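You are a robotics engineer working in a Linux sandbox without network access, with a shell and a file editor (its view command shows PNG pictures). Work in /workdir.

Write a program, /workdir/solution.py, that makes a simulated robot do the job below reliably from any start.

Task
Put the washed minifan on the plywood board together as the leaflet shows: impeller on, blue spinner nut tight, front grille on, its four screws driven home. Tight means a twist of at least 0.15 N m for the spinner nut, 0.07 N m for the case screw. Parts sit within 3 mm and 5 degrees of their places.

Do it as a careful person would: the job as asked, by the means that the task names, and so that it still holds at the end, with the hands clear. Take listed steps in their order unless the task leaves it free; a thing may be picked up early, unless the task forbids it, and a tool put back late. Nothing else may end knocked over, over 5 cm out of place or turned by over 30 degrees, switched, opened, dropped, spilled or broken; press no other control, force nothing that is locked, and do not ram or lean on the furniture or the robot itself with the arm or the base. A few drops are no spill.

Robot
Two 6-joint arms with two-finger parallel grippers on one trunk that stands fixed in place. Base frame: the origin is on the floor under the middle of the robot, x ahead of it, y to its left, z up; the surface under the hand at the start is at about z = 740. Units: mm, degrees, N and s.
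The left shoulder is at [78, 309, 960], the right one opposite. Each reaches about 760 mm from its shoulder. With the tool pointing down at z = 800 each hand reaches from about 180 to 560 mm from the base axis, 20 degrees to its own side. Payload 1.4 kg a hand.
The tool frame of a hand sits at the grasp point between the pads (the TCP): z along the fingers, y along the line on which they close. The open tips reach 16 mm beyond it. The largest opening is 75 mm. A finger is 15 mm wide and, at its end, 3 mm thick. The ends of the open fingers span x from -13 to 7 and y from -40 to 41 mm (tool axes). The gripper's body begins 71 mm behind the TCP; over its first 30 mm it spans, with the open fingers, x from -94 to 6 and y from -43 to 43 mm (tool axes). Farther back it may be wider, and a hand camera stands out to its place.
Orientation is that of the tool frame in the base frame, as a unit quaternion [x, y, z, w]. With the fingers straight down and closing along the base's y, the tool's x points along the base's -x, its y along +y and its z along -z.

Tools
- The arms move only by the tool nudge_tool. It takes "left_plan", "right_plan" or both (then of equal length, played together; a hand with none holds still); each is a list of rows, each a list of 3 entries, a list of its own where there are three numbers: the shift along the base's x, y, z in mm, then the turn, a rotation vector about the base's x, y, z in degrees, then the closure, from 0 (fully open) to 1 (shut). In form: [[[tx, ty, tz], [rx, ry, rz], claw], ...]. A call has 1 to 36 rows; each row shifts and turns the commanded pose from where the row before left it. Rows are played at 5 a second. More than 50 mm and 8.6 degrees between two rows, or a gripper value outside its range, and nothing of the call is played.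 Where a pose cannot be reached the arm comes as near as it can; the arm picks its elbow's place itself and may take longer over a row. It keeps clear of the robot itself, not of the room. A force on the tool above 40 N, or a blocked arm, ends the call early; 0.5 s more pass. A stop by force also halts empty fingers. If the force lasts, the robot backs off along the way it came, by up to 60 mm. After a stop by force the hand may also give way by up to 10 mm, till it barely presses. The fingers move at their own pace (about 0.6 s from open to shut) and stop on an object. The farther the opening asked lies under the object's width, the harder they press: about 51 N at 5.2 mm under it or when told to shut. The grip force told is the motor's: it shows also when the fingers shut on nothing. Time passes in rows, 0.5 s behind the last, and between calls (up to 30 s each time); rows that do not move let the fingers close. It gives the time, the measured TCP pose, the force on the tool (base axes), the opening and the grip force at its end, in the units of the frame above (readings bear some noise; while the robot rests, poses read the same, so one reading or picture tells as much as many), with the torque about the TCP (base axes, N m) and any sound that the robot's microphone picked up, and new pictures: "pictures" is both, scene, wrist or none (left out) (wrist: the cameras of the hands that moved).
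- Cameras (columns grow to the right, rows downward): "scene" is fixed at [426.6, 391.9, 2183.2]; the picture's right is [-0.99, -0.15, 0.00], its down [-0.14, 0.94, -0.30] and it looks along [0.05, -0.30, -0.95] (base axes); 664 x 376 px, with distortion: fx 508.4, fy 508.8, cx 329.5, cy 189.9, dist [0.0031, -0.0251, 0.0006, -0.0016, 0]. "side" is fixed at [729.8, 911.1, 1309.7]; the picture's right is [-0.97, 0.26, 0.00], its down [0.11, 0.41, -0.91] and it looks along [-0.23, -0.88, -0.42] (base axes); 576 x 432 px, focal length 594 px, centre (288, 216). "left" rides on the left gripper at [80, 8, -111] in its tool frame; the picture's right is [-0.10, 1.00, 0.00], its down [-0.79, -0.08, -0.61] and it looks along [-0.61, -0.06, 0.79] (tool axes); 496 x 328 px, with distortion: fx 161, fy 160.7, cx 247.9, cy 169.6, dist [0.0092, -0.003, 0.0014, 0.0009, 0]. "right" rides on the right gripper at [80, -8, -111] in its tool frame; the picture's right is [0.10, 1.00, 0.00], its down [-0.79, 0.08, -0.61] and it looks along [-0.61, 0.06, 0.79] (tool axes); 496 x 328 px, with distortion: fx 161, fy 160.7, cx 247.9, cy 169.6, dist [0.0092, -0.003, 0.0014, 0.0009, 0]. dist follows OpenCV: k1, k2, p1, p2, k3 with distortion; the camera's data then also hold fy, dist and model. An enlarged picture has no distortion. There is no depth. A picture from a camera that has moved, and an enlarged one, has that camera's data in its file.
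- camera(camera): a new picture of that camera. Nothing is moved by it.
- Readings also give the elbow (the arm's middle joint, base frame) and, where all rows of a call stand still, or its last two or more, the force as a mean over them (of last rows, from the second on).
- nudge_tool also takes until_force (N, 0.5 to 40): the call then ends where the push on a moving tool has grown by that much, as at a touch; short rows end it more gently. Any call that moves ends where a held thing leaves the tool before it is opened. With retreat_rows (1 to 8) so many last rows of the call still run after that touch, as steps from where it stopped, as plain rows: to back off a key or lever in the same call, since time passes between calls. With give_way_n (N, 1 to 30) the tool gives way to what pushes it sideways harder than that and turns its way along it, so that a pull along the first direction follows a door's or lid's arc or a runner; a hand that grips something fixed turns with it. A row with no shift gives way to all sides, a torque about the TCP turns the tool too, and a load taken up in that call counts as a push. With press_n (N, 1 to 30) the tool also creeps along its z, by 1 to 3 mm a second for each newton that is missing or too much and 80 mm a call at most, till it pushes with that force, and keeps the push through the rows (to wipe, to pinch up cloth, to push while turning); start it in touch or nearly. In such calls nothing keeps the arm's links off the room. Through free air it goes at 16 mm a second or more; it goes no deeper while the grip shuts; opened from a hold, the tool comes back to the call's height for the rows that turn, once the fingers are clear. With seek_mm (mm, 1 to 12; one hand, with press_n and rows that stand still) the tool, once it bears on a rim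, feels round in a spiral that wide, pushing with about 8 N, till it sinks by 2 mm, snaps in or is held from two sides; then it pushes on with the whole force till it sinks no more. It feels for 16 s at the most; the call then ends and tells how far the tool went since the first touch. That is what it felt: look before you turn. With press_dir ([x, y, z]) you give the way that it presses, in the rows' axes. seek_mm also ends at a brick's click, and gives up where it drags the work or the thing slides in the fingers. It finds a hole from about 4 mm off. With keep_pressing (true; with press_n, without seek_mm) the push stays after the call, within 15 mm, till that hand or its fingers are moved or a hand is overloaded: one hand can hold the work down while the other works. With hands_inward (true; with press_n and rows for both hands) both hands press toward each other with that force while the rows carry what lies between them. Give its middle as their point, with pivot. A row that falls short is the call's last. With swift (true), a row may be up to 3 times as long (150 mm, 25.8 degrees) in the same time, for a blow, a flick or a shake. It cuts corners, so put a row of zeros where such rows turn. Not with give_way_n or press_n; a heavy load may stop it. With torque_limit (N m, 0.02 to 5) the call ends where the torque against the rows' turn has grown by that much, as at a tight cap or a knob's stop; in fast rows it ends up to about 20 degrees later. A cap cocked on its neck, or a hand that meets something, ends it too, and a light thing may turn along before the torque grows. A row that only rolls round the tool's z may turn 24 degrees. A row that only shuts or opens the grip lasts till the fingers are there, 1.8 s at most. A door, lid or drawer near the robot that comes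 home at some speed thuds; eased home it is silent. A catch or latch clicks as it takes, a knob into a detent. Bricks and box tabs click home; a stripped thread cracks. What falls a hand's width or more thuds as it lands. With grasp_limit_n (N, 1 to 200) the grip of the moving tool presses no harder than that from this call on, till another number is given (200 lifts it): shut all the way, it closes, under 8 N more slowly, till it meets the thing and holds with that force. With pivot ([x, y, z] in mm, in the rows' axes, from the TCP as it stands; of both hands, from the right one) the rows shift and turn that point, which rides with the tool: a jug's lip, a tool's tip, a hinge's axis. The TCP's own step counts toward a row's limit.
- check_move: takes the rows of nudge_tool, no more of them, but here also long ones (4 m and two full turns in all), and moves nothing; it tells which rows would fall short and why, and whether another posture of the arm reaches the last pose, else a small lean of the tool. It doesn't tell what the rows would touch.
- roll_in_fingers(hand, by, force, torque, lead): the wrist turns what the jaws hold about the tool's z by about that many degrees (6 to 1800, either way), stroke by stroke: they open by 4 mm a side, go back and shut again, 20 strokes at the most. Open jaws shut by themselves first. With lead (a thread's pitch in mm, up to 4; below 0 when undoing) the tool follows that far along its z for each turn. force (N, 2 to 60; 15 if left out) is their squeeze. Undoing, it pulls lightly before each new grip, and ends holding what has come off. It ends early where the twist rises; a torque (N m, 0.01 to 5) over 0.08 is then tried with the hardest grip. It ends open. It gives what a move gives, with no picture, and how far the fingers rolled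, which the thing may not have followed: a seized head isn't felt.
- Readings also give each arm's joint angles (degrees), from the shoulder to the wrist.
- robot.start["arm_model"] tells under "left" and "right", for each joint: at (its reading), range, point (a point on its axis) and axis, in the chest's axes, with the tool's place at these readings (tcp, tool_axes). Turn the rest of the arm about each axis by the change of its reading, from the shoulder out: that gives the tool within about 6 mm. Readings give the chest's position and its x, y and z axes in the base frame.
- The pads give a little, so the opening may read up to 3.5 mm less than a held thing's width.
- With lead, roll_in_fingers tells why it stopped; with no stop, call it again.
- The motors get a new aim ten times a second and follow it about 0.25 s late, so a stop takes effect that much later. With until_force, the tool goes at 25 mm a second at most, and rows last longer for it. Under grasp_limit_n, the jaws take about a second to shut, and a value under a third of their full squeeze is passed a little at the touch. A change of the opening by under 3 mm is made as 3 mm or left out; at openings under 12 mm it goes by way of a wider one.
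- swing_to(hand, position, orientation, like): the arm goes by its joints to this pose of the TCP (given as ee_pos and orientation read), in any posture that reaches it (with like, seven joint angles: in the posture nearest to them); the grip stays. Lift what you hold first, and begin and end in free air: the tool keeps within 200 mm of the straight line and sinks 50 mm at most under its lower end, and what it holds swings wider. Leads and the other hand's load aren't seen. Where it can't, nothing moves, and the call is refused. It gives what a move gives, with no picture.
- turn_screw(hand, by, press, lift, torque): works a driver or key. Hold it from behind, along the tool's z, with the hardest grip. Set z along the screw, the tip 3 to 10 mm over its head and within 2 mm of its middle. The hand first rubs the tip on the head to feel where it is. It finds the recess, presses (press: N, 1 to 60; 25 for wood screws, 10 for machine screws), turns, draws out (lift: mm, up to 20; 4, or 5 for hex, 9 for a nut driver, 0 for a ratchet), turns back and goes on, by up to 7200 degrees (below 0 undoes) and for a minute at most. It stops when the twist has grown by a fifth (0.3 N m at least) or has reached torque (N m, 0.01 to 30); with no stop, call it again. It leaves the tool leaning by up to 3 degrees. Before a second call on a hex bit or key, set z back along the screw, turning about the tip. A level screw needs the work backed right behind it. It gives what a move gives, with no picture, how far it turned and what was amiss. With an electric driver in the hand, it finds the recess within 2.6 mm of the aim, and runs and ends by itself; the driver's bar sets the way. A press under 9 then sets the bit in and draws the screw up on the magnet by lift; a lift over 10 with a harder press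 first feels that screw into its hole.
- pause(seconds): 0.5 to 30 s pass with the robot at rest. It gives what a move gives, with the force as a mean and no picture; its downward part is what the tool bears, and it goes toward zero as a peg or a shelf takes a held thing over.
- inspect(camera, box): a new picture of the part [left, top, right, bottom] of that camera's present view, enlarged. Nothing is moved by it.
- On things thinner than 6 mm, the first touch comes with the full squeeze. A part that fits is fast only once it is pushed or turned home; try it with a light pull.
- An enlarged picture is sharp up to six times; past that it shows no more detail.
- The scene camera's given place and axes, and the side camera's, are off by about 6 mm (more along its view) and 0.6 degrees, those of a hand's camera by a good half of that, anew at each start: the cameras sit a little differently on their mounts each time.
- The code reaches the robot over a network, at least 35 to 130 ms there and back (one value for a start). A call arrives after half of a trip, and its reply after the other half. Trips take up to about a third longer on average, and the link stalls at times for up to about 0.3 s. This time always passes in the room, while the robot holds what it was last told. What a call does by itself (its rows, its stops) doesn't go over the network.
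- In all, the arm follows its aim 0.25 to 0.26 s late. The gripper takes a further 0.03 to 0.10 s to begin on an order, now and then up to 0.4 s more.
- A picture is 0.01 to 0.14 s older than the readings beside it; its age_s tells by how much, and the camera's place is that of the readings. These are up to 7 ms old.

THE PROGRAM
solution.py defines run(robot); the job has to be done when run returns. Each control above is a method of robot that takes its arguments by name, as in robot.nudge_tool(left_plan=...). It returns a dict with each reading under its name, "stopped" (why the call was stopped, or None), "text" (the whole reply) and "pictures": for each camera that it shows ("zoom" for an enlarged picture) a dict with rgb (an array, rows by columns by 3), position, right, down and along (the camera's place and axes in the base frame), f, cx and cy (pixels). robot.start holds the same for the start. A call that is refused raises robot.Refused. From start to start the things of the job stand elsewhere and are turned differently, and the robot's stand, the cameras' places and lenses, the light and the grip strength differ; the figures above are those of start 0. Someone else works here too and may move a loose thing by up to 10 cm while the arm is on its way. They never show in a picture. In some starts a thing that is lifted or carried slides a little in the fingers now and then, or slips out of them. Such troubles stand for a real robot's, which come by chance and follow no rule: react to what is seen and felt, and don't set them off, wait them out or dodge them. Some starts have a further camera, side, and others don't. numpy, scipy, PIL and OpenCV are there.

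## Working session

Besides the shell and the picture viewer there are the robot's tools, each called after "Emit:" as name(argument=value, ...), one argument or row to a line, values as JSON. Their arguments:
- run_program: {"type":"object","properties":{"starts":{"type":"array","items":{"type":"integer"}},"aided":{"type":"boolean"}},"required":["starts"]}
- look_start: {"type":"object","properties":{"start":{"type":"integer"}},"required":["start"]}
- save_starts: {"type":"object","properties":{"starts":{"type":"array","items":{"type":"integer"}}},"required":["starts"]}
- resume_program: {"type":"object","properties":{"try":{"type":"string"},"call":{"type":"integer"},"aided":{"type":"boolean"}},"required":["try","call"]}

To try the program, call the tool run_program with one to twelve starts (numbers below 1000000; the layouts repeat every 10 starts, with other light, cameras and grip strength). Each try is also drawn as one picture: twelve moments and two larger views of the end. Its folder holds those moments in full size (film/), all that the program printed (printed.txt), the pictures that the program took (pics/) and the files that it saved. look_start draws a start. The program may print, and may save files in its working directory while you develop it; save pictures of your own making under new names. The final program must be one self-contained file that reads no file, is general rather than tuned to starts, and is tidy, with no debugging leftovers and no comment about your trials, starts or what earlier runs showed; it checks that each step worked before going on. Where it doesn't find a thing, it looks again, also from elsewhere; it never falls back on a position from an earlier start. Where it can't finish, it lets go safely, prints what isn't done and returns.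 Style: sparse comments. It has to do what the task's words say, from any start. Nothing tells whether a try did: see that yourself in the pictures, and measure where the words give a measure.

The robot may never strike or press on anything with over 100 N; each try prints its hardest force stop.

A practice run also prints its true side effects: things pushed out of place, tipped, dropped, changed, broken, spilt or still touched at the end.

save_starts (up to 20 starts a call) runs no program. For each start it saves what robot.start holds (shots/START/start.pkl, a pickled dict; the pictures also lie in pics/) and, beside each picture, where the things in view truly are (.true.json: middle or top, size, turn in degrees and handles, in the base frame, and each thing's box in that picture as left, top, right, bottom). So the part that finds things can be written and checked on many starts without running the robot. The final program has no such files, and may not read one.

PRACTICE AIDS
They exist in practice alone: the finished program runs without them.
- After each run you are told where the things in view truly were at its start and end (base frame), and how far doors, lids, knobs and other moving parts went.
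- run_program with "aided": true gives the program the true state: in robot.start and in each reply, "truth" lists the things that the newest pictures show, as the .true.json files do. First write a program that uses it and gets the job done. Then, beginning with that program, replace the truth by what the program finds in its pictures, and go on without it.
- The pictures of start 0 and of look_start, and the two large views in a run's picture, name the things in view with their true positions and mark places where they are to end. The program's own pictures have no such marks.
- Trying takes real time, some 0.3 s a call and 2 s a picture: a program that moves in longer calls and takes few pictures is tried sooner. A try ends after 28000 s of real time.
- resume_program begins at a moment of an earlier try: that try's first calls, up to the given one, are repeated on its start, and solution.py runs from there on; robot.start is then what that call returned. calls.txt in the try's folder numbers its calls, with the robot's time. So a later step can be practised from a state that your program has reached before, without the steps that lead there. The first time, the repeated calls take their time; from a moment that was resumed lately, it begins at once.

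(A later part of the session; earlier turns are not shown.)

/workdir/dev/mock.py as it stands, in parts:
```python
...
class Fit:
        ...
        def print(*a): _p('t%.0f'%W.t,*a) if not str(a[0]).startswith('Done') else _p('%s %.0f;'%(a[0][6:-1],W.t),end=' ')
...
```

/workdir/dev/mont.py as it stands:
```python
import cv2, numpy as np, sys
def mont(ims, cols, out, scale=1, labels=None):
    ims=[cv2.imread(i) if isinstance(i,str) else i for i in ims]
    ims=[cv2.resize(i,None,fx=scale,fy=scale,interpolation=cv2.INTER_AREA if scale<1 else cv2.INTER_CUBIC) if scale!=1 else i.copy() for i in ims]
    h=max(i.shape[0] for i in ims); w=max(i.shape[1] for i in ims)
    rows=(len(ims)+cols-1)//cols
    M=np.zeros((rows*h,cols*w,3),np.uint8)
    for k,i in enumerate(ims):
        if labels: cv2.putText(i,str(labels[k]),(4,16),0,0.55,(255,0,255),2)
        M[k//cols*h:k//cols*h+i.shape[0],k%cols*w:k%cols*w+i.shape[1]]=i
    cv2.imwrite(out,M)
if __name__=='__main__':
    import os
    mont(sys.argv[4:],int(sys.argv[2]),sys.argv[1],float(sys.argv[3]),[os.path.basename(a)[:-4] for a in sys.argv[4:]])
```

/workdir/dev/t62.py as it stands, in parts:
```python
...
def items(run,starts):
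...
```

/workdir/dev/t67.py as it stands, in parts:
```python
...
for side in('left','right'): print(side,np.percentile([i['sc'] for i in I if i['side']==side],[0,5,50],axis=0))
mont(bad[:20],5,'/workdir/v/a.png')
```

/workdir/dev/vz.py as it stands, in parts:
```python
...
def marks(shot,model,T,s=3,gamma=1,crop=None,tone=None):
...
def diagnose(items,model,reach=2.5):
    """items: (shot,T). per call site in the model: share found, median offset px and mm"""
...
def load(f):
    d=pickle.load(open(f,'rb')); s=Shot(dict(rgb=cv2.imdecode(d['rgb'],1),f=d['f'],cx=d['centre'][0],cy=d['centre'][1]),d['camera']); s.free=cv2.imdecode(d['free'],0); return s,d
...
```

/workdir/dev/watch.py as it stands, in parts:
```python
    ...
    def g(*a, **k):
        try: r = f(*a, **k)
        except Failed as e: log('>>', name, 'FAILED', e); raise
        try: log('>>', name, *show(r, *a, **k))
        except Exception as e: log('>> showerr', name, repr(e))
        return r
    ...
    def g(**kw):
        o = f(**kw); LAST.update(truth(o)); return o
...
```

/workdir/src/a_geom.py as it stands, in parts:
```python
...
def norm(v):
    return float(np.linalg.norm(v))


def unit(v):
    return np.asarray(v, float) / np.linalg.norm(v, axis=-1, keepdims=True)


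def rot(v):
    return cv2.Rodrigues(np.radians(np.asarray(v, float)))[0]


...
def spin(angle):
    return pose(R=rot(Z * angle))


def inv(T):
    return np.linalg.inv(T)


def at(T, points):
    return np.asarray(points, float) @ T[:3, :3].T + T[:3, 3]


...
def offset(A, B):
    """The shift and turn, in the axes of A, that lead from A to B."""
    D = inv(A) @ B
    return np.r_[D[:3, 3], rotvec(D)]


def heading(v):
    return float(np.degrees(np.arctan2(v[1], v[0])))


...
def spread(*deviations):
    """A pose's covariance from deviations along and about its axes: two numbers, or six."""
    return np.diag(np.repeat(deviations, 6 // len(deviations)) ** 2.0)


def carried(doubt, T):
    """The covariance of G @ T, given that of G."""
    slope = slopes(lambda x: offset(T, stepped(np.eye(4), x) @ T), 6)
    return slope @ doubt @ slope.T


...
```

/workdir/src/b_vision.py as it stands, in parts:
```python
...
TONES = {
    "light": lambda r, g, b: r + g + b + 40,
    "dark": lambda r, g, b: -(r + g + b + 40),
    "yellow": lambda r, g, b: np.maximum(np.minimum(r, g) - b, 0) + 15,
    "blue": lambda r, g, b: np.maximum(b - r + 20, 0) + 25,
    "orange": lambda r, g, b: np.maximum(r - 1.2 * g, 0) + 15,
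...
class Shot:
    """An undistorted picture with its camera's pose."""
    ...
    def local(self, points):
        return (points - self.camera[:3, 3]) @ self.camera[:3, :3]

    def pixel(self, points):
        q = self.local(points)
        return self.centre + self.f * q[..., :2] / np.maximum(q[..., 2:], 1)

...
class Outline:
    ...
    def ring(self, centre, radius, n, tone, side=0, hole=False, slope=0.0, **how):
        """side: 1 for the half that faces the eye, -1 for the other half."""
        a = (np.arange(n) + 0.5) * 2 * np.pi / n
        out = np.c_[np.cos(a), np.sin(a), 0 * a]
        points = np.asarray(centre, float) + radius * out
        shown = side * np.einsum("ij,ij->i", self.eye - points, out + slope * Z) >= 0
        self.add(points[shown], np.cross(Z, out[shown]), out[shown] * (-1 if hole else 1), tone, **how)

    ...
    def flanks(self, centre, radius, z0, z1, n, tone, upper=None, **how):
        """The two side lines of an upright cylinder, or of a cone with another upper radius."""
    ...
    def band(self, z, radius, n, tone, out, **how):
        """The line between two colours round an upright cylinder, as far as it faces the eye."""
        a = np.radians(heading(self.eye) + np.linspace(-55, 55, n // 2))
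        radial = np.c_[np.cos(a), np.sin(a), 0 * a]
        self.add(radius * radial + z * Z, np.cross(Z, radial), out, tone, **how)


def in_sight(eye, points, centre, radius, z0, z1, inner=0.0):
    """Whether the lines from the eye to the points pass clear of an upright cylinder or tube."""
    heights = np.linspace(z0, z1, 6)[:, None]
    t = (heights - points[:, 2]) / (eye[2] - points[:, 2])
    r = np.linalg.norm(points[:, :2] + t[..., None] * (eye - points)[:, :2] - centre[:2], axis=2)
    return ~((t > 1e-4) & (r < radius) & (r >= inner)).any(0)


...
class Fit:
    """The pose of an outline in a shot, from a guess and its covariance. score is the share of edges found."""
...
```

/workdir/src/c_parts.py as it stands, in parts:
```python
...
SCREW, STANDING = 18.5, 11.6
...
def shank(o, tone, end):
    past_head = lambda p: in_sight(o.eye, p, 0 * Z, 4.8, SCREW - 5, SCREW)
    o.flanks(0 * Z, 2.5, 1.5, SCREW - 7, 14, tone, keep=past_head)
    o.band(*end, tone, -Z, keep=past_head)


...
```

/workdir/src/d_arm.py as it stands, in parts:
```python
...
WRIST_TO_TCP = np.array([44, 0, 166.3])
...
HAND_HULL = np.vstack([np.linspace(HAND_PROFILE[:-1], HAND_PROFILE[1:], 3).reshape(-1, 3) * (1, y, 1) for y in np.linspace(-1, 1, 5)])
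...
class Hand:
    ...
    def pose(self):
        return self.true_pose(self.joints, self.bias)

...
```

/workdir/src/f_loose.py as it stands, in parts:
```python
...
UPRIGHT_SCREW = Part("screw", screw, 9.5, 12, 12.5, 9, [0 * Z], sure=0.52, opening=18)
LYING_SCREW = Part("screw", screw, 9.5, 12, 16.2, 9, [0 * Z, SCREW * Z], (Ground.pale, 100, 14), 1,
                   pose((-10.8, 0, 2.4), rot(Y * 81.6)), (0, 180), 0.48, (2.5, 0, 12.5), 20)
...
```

```bash
cd /workdir && grep -v "^#\|f0" runs/032_start10/log.txt | cut -c1-170 | head -30; grep -n "def short" -A8 dev/mock.py; python3 - <<'E'
exec(open('/workdir/dev/vz.py').read())
import re
for r in ('034_start8','034_start4','033_start8','033_start4','033_start0','033_start1','033_start5','033_start10'):
    for f in sorted(glob.glob(f'/workdir/runs/{r}/f*_screwdriver.pkl'))[:4]:
        s,d=load(f); m=d['meta']
        if m['hand'][2,3]<790: print(r,m['hand'][:3,3],'x axis',m['hand'][:3,0],m['joints'],'min x of hull',at(m['hand'],HAND_HULL)[:,0].min(),'wrist',at(m['hand'],-WRIST_TO_TCP)); break
E
```

```text
800 -100 0 left hand would fall short: row 1, 2, 3, 4, 5, 6, 7, 8, 9, 1 ... (row 1: the arm would meet the other arm; short by 64.0 mm and 8.0 degrees; no clear posture r
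800 -100 30 left hand would fall short: row 1, 2, 3, 4, 5, 6, 7, 8, 9, 1 ... (row 1: the arm would meet the other arm; short by 185.0 mm and 23.0 degrees; no clear postur
800 -100 60 left hand would fall short: row 1, 2, 3, 4, 5, 6, 7, 8, 9, 1 ... (row 1: the arm would meet the other arm; short by 140.0 mm and 19.0 degrees; no clear postur
800 0 0 left hand would fall short: row 15, 16, 17, 18, 19, 20, 21,  ... (row 15: the arm would meet the robot's body; short by 5.0 mm and 0.0 degrees; no clear posture r
800 0 30 left hand would fall short: row 8, 9, 10, 11, 12, 13, 14, 15 ... (row 8: the arm would meet the other arm; short by 4.0 mm and 0.0 degrees; no clear posture reac
800 0 60 left hand would fall short: row 15, 16, 17, 18, 19, 20, 21,  ... (row 15: the arm would meet the robot's body; short by 11.0 mm and 0.0 degrees; no clear posture
800 100 0 left hand would fall short: row 15, 16, 17, 18, 19, 20, 21,  ... (row 15: the arm would meet the robot's body; short by 5.0 mm and 0.0 degrees; no clear posture
800 100 30 left hand would fall short: row 15, 16, 17, 18, 19, 20, 21,  ... (row 15: the arm would meet the robot's body; short by 6.0 mm and 0.0 degrees; no clear postur
800 100 60 left hand would fall short: row 15, 16, 17, 18, 19, 20, 21,  ... (row 15: the arm would meet the robot's body; short by 12.0 mm and 0.0 degrees; no clear postu
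800 200 0 left hand would fall short: row 15, 16, 17, 18, 19, 20, 21,  ... (row 15: the arm would meet the robot's body; short by 5.0 mm and 0.0 degrees; no clear posture
800 200 30 left hand would fall short: row 15, 16, 17, 18, 19, 20, 21,  ... (row 15: the arm would meet the robot's body; short by 6.0 mm and 0.0 degrees; no clear postur
800 200 60 left hand would fall short: row 15, 16, 17, 18, 19, 20, 21,  ... (row 15: the arm would meet the robot's body; short by 11.0 mm and 0.0 degrees; no clear postu
800 300 0 left hand would fall short: row 15, 16, 17, 18, 19, 20, 21,  ... (row 15: the arm would meet the robot's body; short by 5.0 mm and 0.0 degrees; no clear posture
800 300 30 left hand would fall short: row 15, 16, 17, 18, 19, 20, 21,  ... (row 15: the arm would meet the robot's body; short by 7.0 mm and 0.0 degrees; no clear postur
800 300 60 left hand would fall short: row 13, 14, 15, 16, 17, 18, 19,  ... (row 13: joint 3 at its end (1 is at the shoulder); short by 11.0 mm and 0.0 degrees; no clear
800 400 0 left hand would fall short: row 15, 16, 17, 18, 19, 20, 21,  ... (row 15: the arm would meet the robot's body; short by 9.0 mm and 0.0 degrees; no clear posture
800 400 30 left hand would fall short: row 15, 16, 17, 18, 19, 20, 21,  ... (row 15: the arm would meet the robot's body; short by 12.0 mm and 0.0 degrees; no clear postu
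800 400 60 left hand would fall short: row 14, 15, 16, 17, 18, 19, 20,  ... (row 14: the arm would meet the robot's body; short by 7.0 mm and 0.0 degrees; no clear postur
900 -100 0 left hand would fall short: row 1, 2, 3, 4, 5, 6, 7, 8, 9, 1 ... (row 1: the arm would meet the other arm; short by 114.0 mm and 16.0 degrees; no clear posture
900 -100 30 left hand would fall short: row 1, 2, 3, 4, 5, 6, 7, 8, 9, 1 ... (row 1: the arm would meet the other arm; short by 185.0 mm and 24.0 degrees; no clear postur
900 -100 60 left hand would fall short: row 1, 2, 3, 4, 5, 6, 7, 8, 9, 1 ... (row 1: the arm would meet the other arm; short by 94.0 mm and 13.0 degrees; no clear posture
900 0 0 left hand would fall short: row 1, 2, 3, 4, 5, 6, 7, 8, 9, 1 ... (row 1: the arm would meet the other arm; short by 68.0 mm and 10.0 degrees; no clear posture rea
900 0 30 left hand would fall short: row 1, 2, 3, 4, 5, 6, 7, 8, 9, 1 ... (row 1: the arm would meet the other arm; short by 68.0 mm and 10.0 degrees; no clear posture re
900 0 60 every row is in reach ... h
900 100 0 left hand would fall short: row 19, 20, 21, 22, 23, 24, 25,  ... (row 19: the arm would meet the robot's body; short by 6.0 mm and 0.0 degrees; no clear posture
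900 100 30 left hand would fall short: row 23, 24, 25, 26, 27, 28, 29,  ... (row 23: the arm would meet the robot's body; short by 5.0 mm and 0.0 degrees; no clear postur
900 100 60 every row is in reach ... h
900 200 0 left hand would fall short: row 22, 23, 24, 25, 26, 27, 28,  ... (row 22: the arm would meet the robot's body; short by 8.0 mm and 0.0 degrees; no clear posture
900 200 30 left hand would fall short: row 26, 27, 28, 29, 30, 31 (row  ... (row 26: the arm would meet the robot's body; short by 5.0 mm and 0.0 degrees; no clear postur
900 200 60 every row is in reach ... h
29:    def short(w,s,T):
30-        q=inverse(w.base[s],T)
31-        if norm(offset(forward(w.base[s],q),T))>1.5 or (q<LOWEST-2).any() or (q>HIGHEST+2).any(): return 'limit %s'%q
32-        p=at(T,HAND_HULL)
33-        if ((p[:,0]<np.where(p[:,2]<850,165,110))&(abs(p[:,1])<420)&(p[:,2]<1040)).any(): return 'trunk %s'%p[p[:,0].argmin()]
34-    def check_move(w,**k):
35-        (name,rows),=k.items(); s=name[:-5]; T=w.T[s]; assert 1<=len(rows)<=36
36-        if sum(norm(r[0]) for r in rows)>4000 or sum(norm(r[1]) for r in rows)>720: raise Refused('long')
37-        for a,b,c in rows:
034_start8 [ 201.98 -184.74  772.56] x axis [-0.61  0.71  0.36] [ 11.87  21.5  144.61  26.98  16.63  58.75] min x of hull 153.0397959587912 wrist [ 268.99 -259.87  912.05]
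034_start4 [ 207.36 -185.63  770.39] x axis [-0.69  0.72  0.01] [ 23.    14.55 146.05  26.53  -0.01  66.88] min x of hull 124.41908153388641 wrist [ 241.62 -216.92  936.04]
033_start8 [ 208.56 -186.44  771.74] x axis [-0.61  0.71  0.35] [ 10.88  21.58 143.71  27.62  16.23  57.78] min x of hull 157.80190668149055 wrist [ 273.65 -261.2   912.33]
033_start0 [ 229.58 -273.15  769.85] x axis [-0.69  0.72  0.  ] [ -1.5   10.28 150.1   20.91  -1.17  50.47] min x of hull 144.94968066956488 wrist [ 261.34 -304.61  935.96]
033_start1 [ 204.42 -196.66  771.48] x axis [-0.59  0.73  0.35] [  6.27  22.71 142.66  30.53  17.91  58.5 ] min x of hull 154.25155705027015 wrist [ 267.44 -273.08  912.12]
```

```bash
cd /workdir && cat > dev/t71.py <<'E'
exec(open('/workdir/dev/vz.py').read())
fs=[]; last=None
for f in sorted(glob.glob('/workdir/runs/03[34]*/f*_screw.pkl')):
    d=pickle.load(open(f,'rb'))
    if last is not None and np.allclose(d['camera'],last): continue
    last=d['camera']; m=d['meta']
    if m['gap']<12: continue
    fs.append(f)
print(len(fs))
ims=[]
for k,f in enumerate(fs):
    s,d=load(f); c=s.pixel(at(d['guess'],9*Z)); r=int(s.f*22/s.local(d['guess'][:3,3])[2])
    im=cv2.getRectSubPix(s.rgb[...,::-1].astype(np.uint8),(2*r,2*r),tuple(map(float,c))); im=cv2.resize(im,(150,150),interpolation=cv2.INTER_CUBIC); cv2.putText(im,'%d %s'%(k,f.split('/')[-2][2:].replace('_start','.')+f.split('/')[-1][:4]),(2,12),0,.4,(255,255,0),1); ims.append(im)
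pickle.dump(fs,open('/tmp/screws.pkl','wb')); mont(ims,10,'/workdir/v/a.png')
E
python3 dev/t71.py
```

```text
56
```

View /workdir/v/a.png

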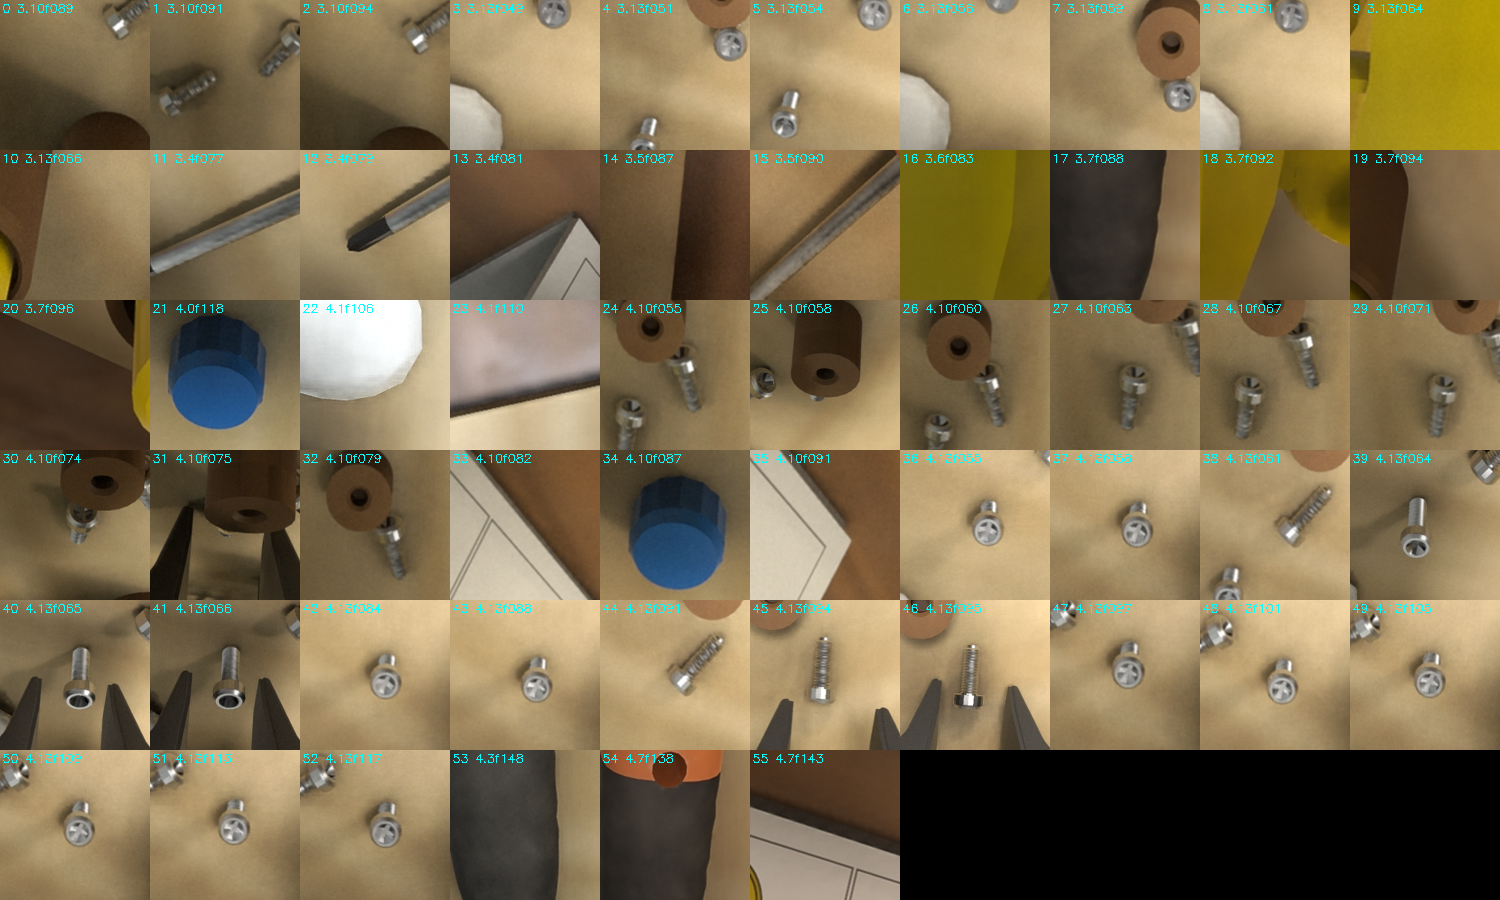

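```bash
cd /workdir && cat > dev/t72.py <<'E'
exec(open('/workdir/dev/vz.py').read())
fs=pickle.load(open('/tmp/screws.pkl','rb'))
LY=[1,24,26,27,29,32,38,44,45,46]; UP=[36,37,42,47,50]; NEG=[9,10,11,12,13,14,15,17,19,20,21,22,23,33,34,35,53,54,55]
def make(tone,hw=1,rec=.5):
    def m(o):
        shank(o,tone,(0.3,2.0,16)); up=unit(o.eye-SCREW*Z)[2]; side=np.sign(up)
        beside=lambda p: abs(np.cross(p,unit(o.eye*(1,1,0)))[:,2])>2.8
        o.flanks(0*Z,4.45,SCREW-4,SCREW-1.2,4,tone,weight=hw)
        o.ring((SCREW-(1 if abs(up)>.6 else .2))*Z,4.4 if abs(up)>.6 else 3.9,24,tone,side=-side,weight=hw) if abs(up)>.15 else o.band(SCREW,3.6*-side,20,tone,Z,weight=hw)
        if abs(up)>.15: o.ring((SCREW-4.3)*Z,4.45,24,tone,side=side,keep=beside,weight=hw)
        if up>.35: o.ring(SCREW*Z,2.85,16,'light',hole=True,weight=rec)
    return m
TONES['m2']=lambda r,g,b: -(r+40)**1.3/(b+40)
TONES['m3']=lambda r,g,b: -(np.maximum(r-b,0)+25)
TONES['m4']=lambda r,g,b: -(np.maximum(r-b,0)+25)/np.sqrt(r+20)
def test(model,show=False):
    out={}; ims=[]
    for k in LY+UP+NEG:
        s,d=load(fs[k]); B=d['meta']['board']; g=inv(B)@d['guess']
        place=g@inv(LYING_SCREW.rest) if abs(g[2,2])<.5 else g
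        place=pose(place[:3,3],rot(Z*heading(place[:3,0])))
        doubt=lambda form: carried(spread(6,6,1,.6,.6,15 if len(form.turns)>1 else .1),form.rest)
        fits=[Fit(s,model,B@place@spin(a)@form.rest,doubt(form),9) for form in (LYING_SCREW,UPRIGHT_SCREW) for a in form.turns]
        out[k]=[f.score for f in fits]; best=max(fits,key=lambda f:f.score)
        if show and k not in NEG: ims.append(cv2.resize(marks(s,model,best.pose,4,crop=12),(220,260)))
    L=np.array([sorted(out[k][:2])[::-1]+out[k][2:] for k in LY]); U=np.array([[out[k][2],max(out[k][:2])] for k in UP])
    print(' lying',L[:,0],'\n  other',L[:,1:].max(1),'\n  up',U.T.ravel(),'\n  neg',np.sort([max(out[k]) for k in NEG])[::-1][:6])
    if show: mont(ims,8,'/workdir/v/a.png')
if __name__=='__main__':
    print('old'); test(screw)
    for t in ('metal','m2','m3','m4','white'): print(t); test(make(t),t=='m4')
E
python3 dev/t72.py
```

```text
old
 lying [0.49 0.51 0.38 0.3  0.62 0.48 0.35 0.73 0.48 0.48] 
  other [0.39 0.41 0.33 0.36 0.49 0.45 0.59 0.59 0.48 0.38] 
  up [0.44 0.46 0.48 0.48 0.49 0.37 0.32 0.37 0.35 0.37] 
  neg [0.59 0.55 0.54 0.45 0.43 0.4 ]
metal
 lying [0.51 0.47 0.38 0.26 0.45 0.48 0.29 0.74 0.47 0.42] 
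  other [0.43 0.45 0.47 0.44 0.39 0.43 0.6  0.5  0.41 0.39] 
  up [0.6  0.7  0.68 0.68 0.65 0.35 0.32 0.41 0.28 0.38] 
  neg [0.53 0.52 0.47 0.4  0.39 0.39]
m2
 lying [0.47 0.38 0.34 0.25 0.45 0.41 0.25 0.62 0.42 0.39] 
  other [0.41 0.39 0.33 0.32 0.31 0.34 0.63 0.44 0.41 0.33] 
  up [0.56 0.67 0.66 0.64 0.61 0.32 0.31 0.34 0.24 0.31] 
  neg [0.51 0.48 0.45 0.38 0.37 0.36]
m3
 lying [0.52 0.43 0.44 0.27 0.48 0.49 0.3  0.66 0.47 0.46] 
  other [0.47 0.48 0.53 0.46 0.4  0.45 0.61 0.46 0.46 0.34] 
  up [0.54 0.6  0.64 0.61 0.6  0.3  0.33 0.33 0.35 0.32] 
  neg [0.54 0.5  0.5  0.45 0.44 0.43]
m4
 lying [0.41 0.3  0.32 0.39 0.45 0.36 0.26 0.45 0.37 0.38] 
  other [0.41 0.3  0.31 0.33 0.36 0.39 0.56 0.41 0.32 0.26] 
  up [0.47 0.44 0.45 0.45 0.46 0.29 0.24 0.31 0.31 0.36] 
  neg [0.49 0.44 0.43 0.42 0.41 0.39]
white
 lying [0.41 0.35 0.37 0.36 0.41 0.33 0.23 0.44 0.36 0.38] 
  other [0.4  0.32 0.28 0.32 0.32 0.32 0.59 0.33 0.33 0.3 ] 
  up [0.49 0.55 0.44 0.44 0.46 0.28 0.24 0.33 0.22 0.3 ] 
  neg [0.43 0.42 0.42 0.41 0.38 0.37]
```

View /workdir/v/a.png

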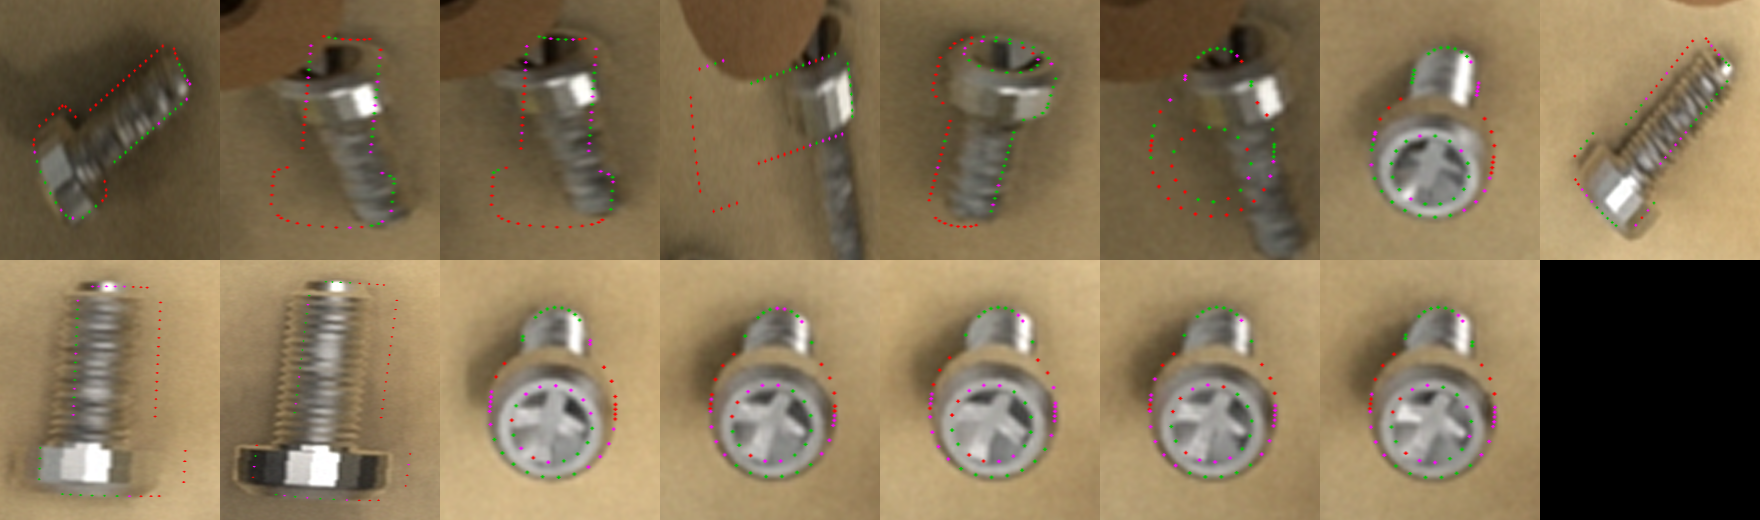

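```bash
cd /workdir && cat > dev/t73.py <<'E'
exec(open('/workdir/dev/t72.py').read().split("if __name")[0])
LY.remove(38)
def make(tone,k=.72,kh=.75,hw=1):
    def m(o):
        past_head = lambda p: in_sight(o.eye, p, 0 * Z, 4.8, SCREW - 5, SCREW)
        up=unit(o.eye)[2]
        if up>.8:
            shank(o,'metal',(0.3,2.0,16)); o.ring((SCREW-1)*Z,4.4,24,'metal',side=-1); o.ring(SCREW*Z,2.85,16,'light',hole=True,weight=.5); return
        o.flanks(0*Z,2.5*k,1.5,SCREW-6,12,tone,keep=past_head); o.band(0.3,1.6,10,tone,-Z)
        o.flanks(0*Z,4.45*kh,SCREW-4,SCREW-1.2,4,tone,weight=hw)
        o.band(SCREW-.8,4.2,16,tone,Z,weight=hw)
    return m
for t in ('white','m4','m2'):
    for k in (.65,.8): print(t,k); test(make(t,k),(t,k)==('white',.8))
E
python3 dev/t73.py
```

```text
white 0.65
 lying [0.76 0.7  0.7  0.37 0.74 0.65 0.42 0.44 0.48] 
  other [0.46 0.5  0.49 0.53 0.43 0.45 0.4  0.34 0.37] 
  up [0.72 0.78 0.73 0.8  0.74 0.21 0.21 0.25 0.24 0.25] 
  neg [0.55 0.54 0.46 0.43 0.42 0.4 ]
white 0.8
 lying [0.63 0.53 0.52 0.37 0.56 0.51 0.4  0.37 0.44] 
  other [0.46 0.5  0.49 0.53 0.43 0.45 0.4  0.33 0.37] 
  up [0.72 0.78 0.73 0.8  0.74 0.27 0.21 0.28 0.21 0.25] 
  neg [0.53 0.49 0.46 0.46 0.45 0.39]
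m4 0.65
 lying [0.77 0.69 0.71 0.37 0.73 0.64 0.45 0.48 0.54] 
  other [0.52 0.5  0.49 0.53 0.46 0.45 0.42 0.38 0.44] 
  up [0.72 0.78 0.73 0.8  0.74 0.31 0.36 0.26 0.25 0.3 ] 
  neg [0.63 0.53 0.5  0.46 0.43 0.42]
m4 0.8
 lying [0.56 0.48 0.52 0.38 0.56 0.48 0.46 0.47 0.51] 
  other [0.46 0.5  0.49 0.53 0.43 0.45 0.41 0.35 0.37] 
  up [0.72 0.78 0.73 0.8  0.74 0.3  0.33 0.34 0.28 0.31] 
  neg [0.56 0.53 0.46 0.43 0.43 0.42]
m2 0.65
 lying [0.69 0.66 0.7  0.26 0.72 0.61 0.58 0.57 0.53] 
  other [0.49 0.5  0.49 0.53 0.45 0.45 0.44 0.38 0.37] 
  up [0.72 0.78 0.73 0.8  0.74 0.35 0.3  0.3  0.26 0.29] 
  neg [0.53 0.5  0.49 0.48 0.47 0.46]
m2 0.8
 lying [0.54 0.54 0.53 0.26 0.64 0.47 0.45 0.49 0.48] 
  other [0.46 0.5  0.49 0.53 0.43 0.45 0.4  0.33 0.37] 
  up [0.72 0.78 0.73 0.8  0.74 0.31 0.35 0.31 0.26 0.33] 
  neg [0.58 0.52 0.46 0.43 0.37 0.37]
```

View /workdir/v/a.png

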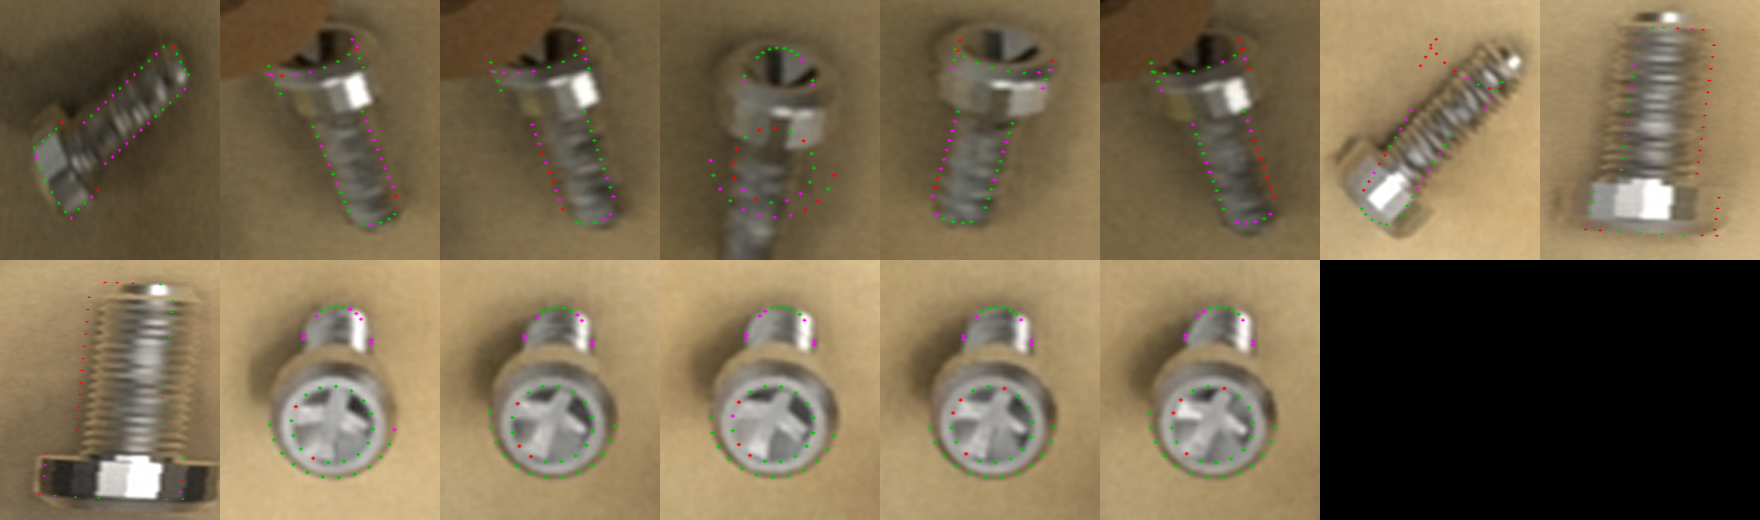

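```bash
cd /workdir && cat > dev/t74.py <<'E'
exec(open('/workdir/dev/t73.py').read().split("for t in")[0])
LY.remove(27); UP+=[39,40,41]; LY+=[30]
_load=load
def load(f):
    s,d=_load(f); k=min(s.local(d['guess'][:3,3])[2]/s.f/MM,1)
    rgb=cv2.resize(s.rgb,None,fx=k,fy=k,interpolation=cv2.INTER_AREA); t=Shot(dict(rgb=rgb,f=s.f*k,cx=(s.centre[0]+.5)*k-.5,cy=(s.centre[1]+.5)*k-.5),s.camera); t.free=cv2.resize(s.free,rgb.shape[1::-1],interpolation=cv2.INTER_NEAREST); return t,d
for MM in (.22,.3,.4):
  for t,k,kh in (('white',.58,.7),('m2',.6,.75),('metal',.68,.8)): print(MM,t,k); test(make(t,k,kh),(MM,t)==(.3,'white'))
E
python3 dev/t74.py
```

```text
0.22 white 0.58
 lying [0.67 0.61 0.74 0.65 0.7  0.42 0.46 0.53 0.46] 
  other [0.46 0.5  0.49 0.43 0.48 0.41 0.38 0.41 0.28] 
  up [0.72 0.78 0.73 0.8  0.74 0.38 0.36 0.29 0.23 0.2  0.24 0.2  0.21 0.39 0.38 0.36] 
  neg [0.56 0.46 0.44 0.43 0.4  0.4 ]
0.22 m2 0.6
 lying [0.66 0.62 0.65 0.64 0.53 0.68 0.71 0.67 0.46] 
  other [0.46 0.5  0.49 0.43 0.46 0.48 0.59 0.52 0.31] 
  up [0.72 0.78 0.73 0.8  0.74 0.44 0.58 0.61 0.34 0.29 0.29 0.27 0.27 0.36 0.48 0.48] 
  neg [0.55 0.5  0.46 0.44 0.44 0.43]
0.22 metal 0.68
 lying [0.47 0.56 0.58 0.74 0.48 0.68 0.73 0.65 0.46] 
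  other [0.46 0.5  0.49 0.5  0.45 0.48 0.53 0.43 0.34] 
  up [0.72 0.78 0.73 0.8  0.74 0.55 0.51 0.48 0.34 0.36 0.33 0.31 0.3  0.56 0.6  0.41] 
  neg [0.62 0.61 0.55 0.53 0.5  0.46]
0.3 white 0.58
 lying [0.69 0.61 0.68 0.67 0.69 0.43 0.5  0.55 0.45] 
  other [0.49 0.5  0.49 0.43 0.47 0.42 0.44 0.47 0.34] 
  up [0.75 0.77 0.72 0.79 0.74 0.41 0.39 0.37 0.23 0.19 0.23 0.22 0.22 0.39 0.41 0.4 ] 
  neg [0.56 0.46 0.41 0.4  0.4  0.4 ]
0.3 m2 0.6
 lying [0.67 0.62 0.7  0.63 0.53 0.68 0.75 0.7  0.45] 
  other [0.47 0.5  0.49 0.44 0.43 0.48 0.45 0.47 0.36] 
  up [0.75 0.77 0.72 0.79 0.74 0.56 0.65 0.64 0.32 0.29 0.31 0.28 0.24 0.42 0.55 0.52] 
  neg [0.55 0.5  0.46 0.43 0.43 0.41]
0.3 metal 0.68
 lying [0.45 0.56 0.57 0.69 0.52 0.68 0.82 0.62 0.45] 
  other [0.47 0.5  0.49 0.58 0.42 0.49 0.55 0.47 0.41] 
  up [0.75 0.77 0.72 0.79 0.74 0.59 0.49 0.45 0.35 0.34 0.35 0.29 0.37 0.62 0.47 0.46] 
  neg [0.61 0.56 0.56 0.53 0.5  0.46]
0.4 white 0.58
 lying [0.78 0.75 0.81 0.74 0.77 0.5  0.59 0.59 0.48] 
  other [0.58 0.57 0.55 0.53 0.52 0.45 0.48 0.51 0.34] 
  up [0.75 0.78 0.77 0.81 0.75 0.44 0.43 0.4  0.28 0.22 0.25 0.21 0.24 0.47 0.47 0.5 ] 
  neg [0.59 0.49 0.45 0.4  0.39 0.38]
0.4 m2 0.6
 lying [0.77 0.74 0.78 0.75 0.58 0.73 0.79 0.73 0.48] 
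  other [0.56 0.57 0.55 0.53 0.52 0.51 0.48 0.51 0.42] 
  up [0.75 0.78 0.77 0.81 0.75 0.59 0.67 0.65 0.32 0.31 0.31 0.26 0.29 0.5  0.65 0.56] 
  neg [0.58 0.53 0.48 0.45 0.44 0.4 ]
0.4 metal 0.68
 lying [0.52 0.59 0.62 0.76 0.56 0.77 0.83 0.68 0.48] 
  other [0.56 0.58 0.55 0.63 0.52 0.5  0.58 0.51 0.41] 
  up [0.75 0.78 0.77 0.81 0.75 0.62 0.57 0.53 0.43 0.44 0.38 0.33 0.53 0.63 0.55 0.49] 
  neg [0.59 0.57 0.55 0.55 0.53 0.5 ]
```

```bash
cd /workdir && cat > dev/t75.py <<'E'
exec(open('/workdir/dev/vz.py').read())
rows=[]; low=[]
fs=sorted(glob.glob('/workdir/runs/03[34]*/f*_grille.pkl')); print(len(fs))
for i,f in enumerate(fs):
    n=int(f.split('/')[-1][1:4])
    if n>60 and i%4: continue
    s,d=load(f)
    a=Fit(s,grille,d['pose'],d['doubt'],1)
    w=max(Fit(s,grille,a.pose@spin(t),spread(3,1),1).score for t in (12,40))
    m=d['meta']; kind=(0 if norm(offset(m['board'],d['guess'])[:3])<1 else 1 if m['gap']>60 else 2)
    rows.append((kind,d['score'],a.score,w,a.count))
    if a.score<.66: low.append((f[-28:],kind,round(d['score'],2),round(a.score,2),round(w,2),a.count))
R=np.array(rows)
for k,name in enumerate(('on cage','lying','in hand')):
    r=R[R[:,0]==k]; print(name,len(r)); print(np.percentile(r[:,1:],[0,1,5,25,50,95,100],axis=0).T)
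for l in low[:25]: print(*l)
E
OMP_NUM_THREADS=1 python3 dev/t75.py
```

```text
833
on cage 290
[[  0.21   0.48   0.62   0.8    0.84   0.91   0.93]
 [  0.27   0.35   0.59   0.78   0.81   0.86   0.88]
 [  0.25   0.34   0.43   0.53   0.58   0.73   0.82]
 [115.   116.89 123.   165.   229.   375.   384.  ]]
lying 138
[[  0.59   0.59   0.63   0.68   0.74   0.89   0.91]
 [  0.46   0.46   0.48   0.51   0.68   0.87   0.9 ]
 [  0.47   0.47   0.49   0.51   0.59   0.86   0.88]
 [243.   243.37 248.   279.   364.   409.   411.  ]]
in hand 34
[[  0.58   0.59   0.62   0.67   0.7    0.83   0.87]
 [  0.52   0.52   0.52   0.55   0.63   0.82   0.85]
 [  0.47   0.47   0.5    0.54   0.6    0.82   0.83]
 [234.   234.99 243.5  255.   261.   299.35 300.  ]]
s/033_start0/f041_grille.pkl 1 0.68 0.48 0.49 370
s/033_start0/f042_grille.pkl 1 0.67 0.48 0.51 371
s/033_start0/f046_grille.pkl 2 0.62 0.62 0.51 255
s/033_start1/f037_grille.pkl 1 0.72 0.51 0.82 373
s/033_start1/f039_grille.pkl 1 0.72 0.55 0.83 368
s/033_start1/f045_grille.pkl 1 0.69 0.52 0.82 371
s/033_start1/f047_grille.pkl 1 0.7 0.51 0.52 369
s/033_start1/f050_grille.pkl 2 0.67 0.61 0.56 251
/033_start10/f048_grille.pkl 1 0.65 0.48 0.48 370
/033_start10/f049_grille.pkl 1 0.68 0.48 0.49 370
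/033_start10/f052_grille.pkl 1 0.7 0.65 0.55 243
/033_start10/f056_grille.pkl 1 0.67 0.52 0.52 371
/033_start10/f057_grille.pkl 1 0.67 0.52 0.84 373
/033_start13/f022_grille.pkl 1 0.59 0.46 0.47 402
/033_start13/f023_grille.pkl 1 0.59 0.46 0.5 410
/033_start13/f072_grille.pkl 0 0.21 0.31 0.29 305
s/033_start2/f041_grille.pkl 1 0.62 0.49 0.88 406
s/033_start2/f042_grille.pkl 1 0.66 0.54 0.88 406
s/033_start3/f043_grille.pkl 1 0.65 0.5 0.5 403
s/033_start3/f044_grille.pkl 1 0.65 0.5 0.52 407
s/033_start4/f034_grille.pkl 1 0.68 0.52 0.5 380
s/033_start4/f036_grille.pkl 1 0.68 0.49 0.5 379
s/033_start5/f044_grille.pkl 1 0.69 0.5 0.5 357
s/033_start5/f045_grille.pkl 1 0.69 0.49 0.53 366
s/033_start5/f048_grille.pkl 2 0.65 0.63 0.55 249
```

```bash
cd /workdir && cat > dev/t76.py <<'E'
exec(open('/workdir/dev/vz.py').read())
ims=[]; items=[]
for f in sorted(glob.glob('/workdir/runs/03[34]*/f0[0-6]*_grille.pkl')):
    s,d=load(f); m=d['meta']
    if m['gap']>60 or m['gap']<35 or m['side']=='right': continue
    a=Fit(s,grille,d['guess'],d['doubt'],d['tries']); items.append((s,a.pose))
    print(f[-28:-11],'%.2f %.2f'%(d['score'],a.score),offset(d['pose'],a.pose)[[0,1,5]],end=' |')
    if a.score<.6: ims.append(marks(s,grille,a.pose,1.2))
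print(); diagnose(items,grille); mont(ims[:6],3,'/workdir/v/a.png')
E
OMP_NUM_THREADS=1 python3 dev/t76.py
```

```text
s/033_start0/f046 0.62 0.62 [-0.04  0.03 -0.  ] |s/033_start1/f050 0.67 0.61 [ 0.02 -0.04 -0.06] |/033_start10/f060 0.71 0.67 [0.07 0.   0.07] |/033_start13/f026 0.69 0.70 [ 0.   -0.11  0.05] |s/033_start2/f045 0.86 0.84 [-0.05 -0.09 -0.02] |s/033_start3/f048 0.81 0.80 [ 0.01 -0.06  0.02] |s/033_start4/f039 0.79 0.72 [ 0.02 -0.02 -0.05] |s/033_start5/f048 0.65 0.63 [0.04 0.02 0.03] |s/033_start6/f043 0.81 0.80 [-0.05 -0.01  0.02] |s/033_start7/f043 0.70 0.55 [-0.09  0.   -0.58] |s/033_start7/f045 0.68 0.56 [0.   0.01 0.16] |s/033_start7/f047 0.72 0.63 [ 0.04 -0.03 -0.46] |s/033_start7/f049 0.70 0.64 [-0.1   0.03  0.17] |s/033_start7/f051 0.65 0.59 [-0.05  0.03  2.32] |s/033_start8/f042 0.69 0.64 [-0.12 -0.09 -0.01] |s/033_start9/f043 0.70 0.67 [-0.04  0.01  0.08] |s/034_start0/f029 0.58 0.57 [ 0.   -0.01 -0.07] |s/034_start1/f026 0.62 0.60 [ 0.01 -0.09 -0.04] |/034_start10/f026 0.67 0.65 [ 0.02 -0.04 -0.02] |/034_start13/f026 0.69 0.76 [-0.18  0.06  1.61] |s/034_start2/f026 0.87 0.85 [-0.02  0.05  0.03] |s/034_start3/f033 0.71 0.52 [0.01 0.   1.99] |s/034_start3/f035 0.71 0.52 [-0.09 -0.02  2.9 ] |s/034_start3/f037 0.70 0.53 [-0.    0.01  0.04] |s/034_start3/f039 0.70 0.52 [-0.04 -0.02 -0.61] |s/034_start3/f041 0.70 0.53 [ 0.01  0.01 -0.09] |s/034_start3/f043 0.71 0.52 [-0.03  0.01  0.09] |s/034_start3/f045 0.76 0.55 [ 0.06 -0.01 -0.5 ] |s/034_start3/f054 0.82 0.80 [ 0.01 -0.05  0.06] |s/034_start4/f023 0.78 0.72 [ 0.02 -0.03 -0.06] |s/034_start6/f026 0.80 0.81 [ 0.06  0.   -0.01] |s/034_start7/f026 0.65 0.54 [ 0.01 -0.    0.12] |s/034_start8/f029 0.65 0.60 [-0.08 -0.04 -0.02] |s/034_start9/f027 0.67 0.62 [-0.19  0.01  0.11] |
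2520 found 0.97 px  0.02 mm  0.02 mad 0.26 con 0.27 | o.ring((0, 0, 15), 79.8, 90, "yellow", hole=True, keep=past_knob)
2579 found 0.78 px  0.14 mm  0.11 mad 0.26 con 0.53 | o.ring((0, 0, 15), 94, 90, "yellow", keep=past_knob, signed=False, weight=0.5)
1245 found 0.93 px -0.11 mm -0.06 mad 0.26 con 0.25 | o.ring((0, 0, 10), 99, 90, "yellow", side=1, slope=1, keep=past_knob, signed=Fal
 811 found 0.94 px -0.48 mm -0.42 mad 0.64 con 0.54 | o.ring((0, 0, 32.3), 17, 24, "yellow", hole=True)
 340 found 0.96 px  0.10 mm  0.09 mad 0.31 con 0.28 | o.ring((0, 0, 32.3), 4.7, 10, "blue")
 298 found 0.80 px  0.01 mm  0.00 mad 0.29 con 0.43 | o.ring(hole + 5 * Z, 2.9, 10, "light", hole=True, side=-1, keep=clear)
1100 found 0.74 px  0.40 mm  0.33 mad 0.76 con 0.55 | o.ring(hole + 3 * Z, 26, 36, "yellow", side=-1, keep=clear, weight=2)
 257 found 0.70 px -0.12 mm -0.07 mad 0.19 con 0.41 | o.ring(hole - 2 * Z, 26, 36, "yellow", side=1, keep=clear, weight=2)
```

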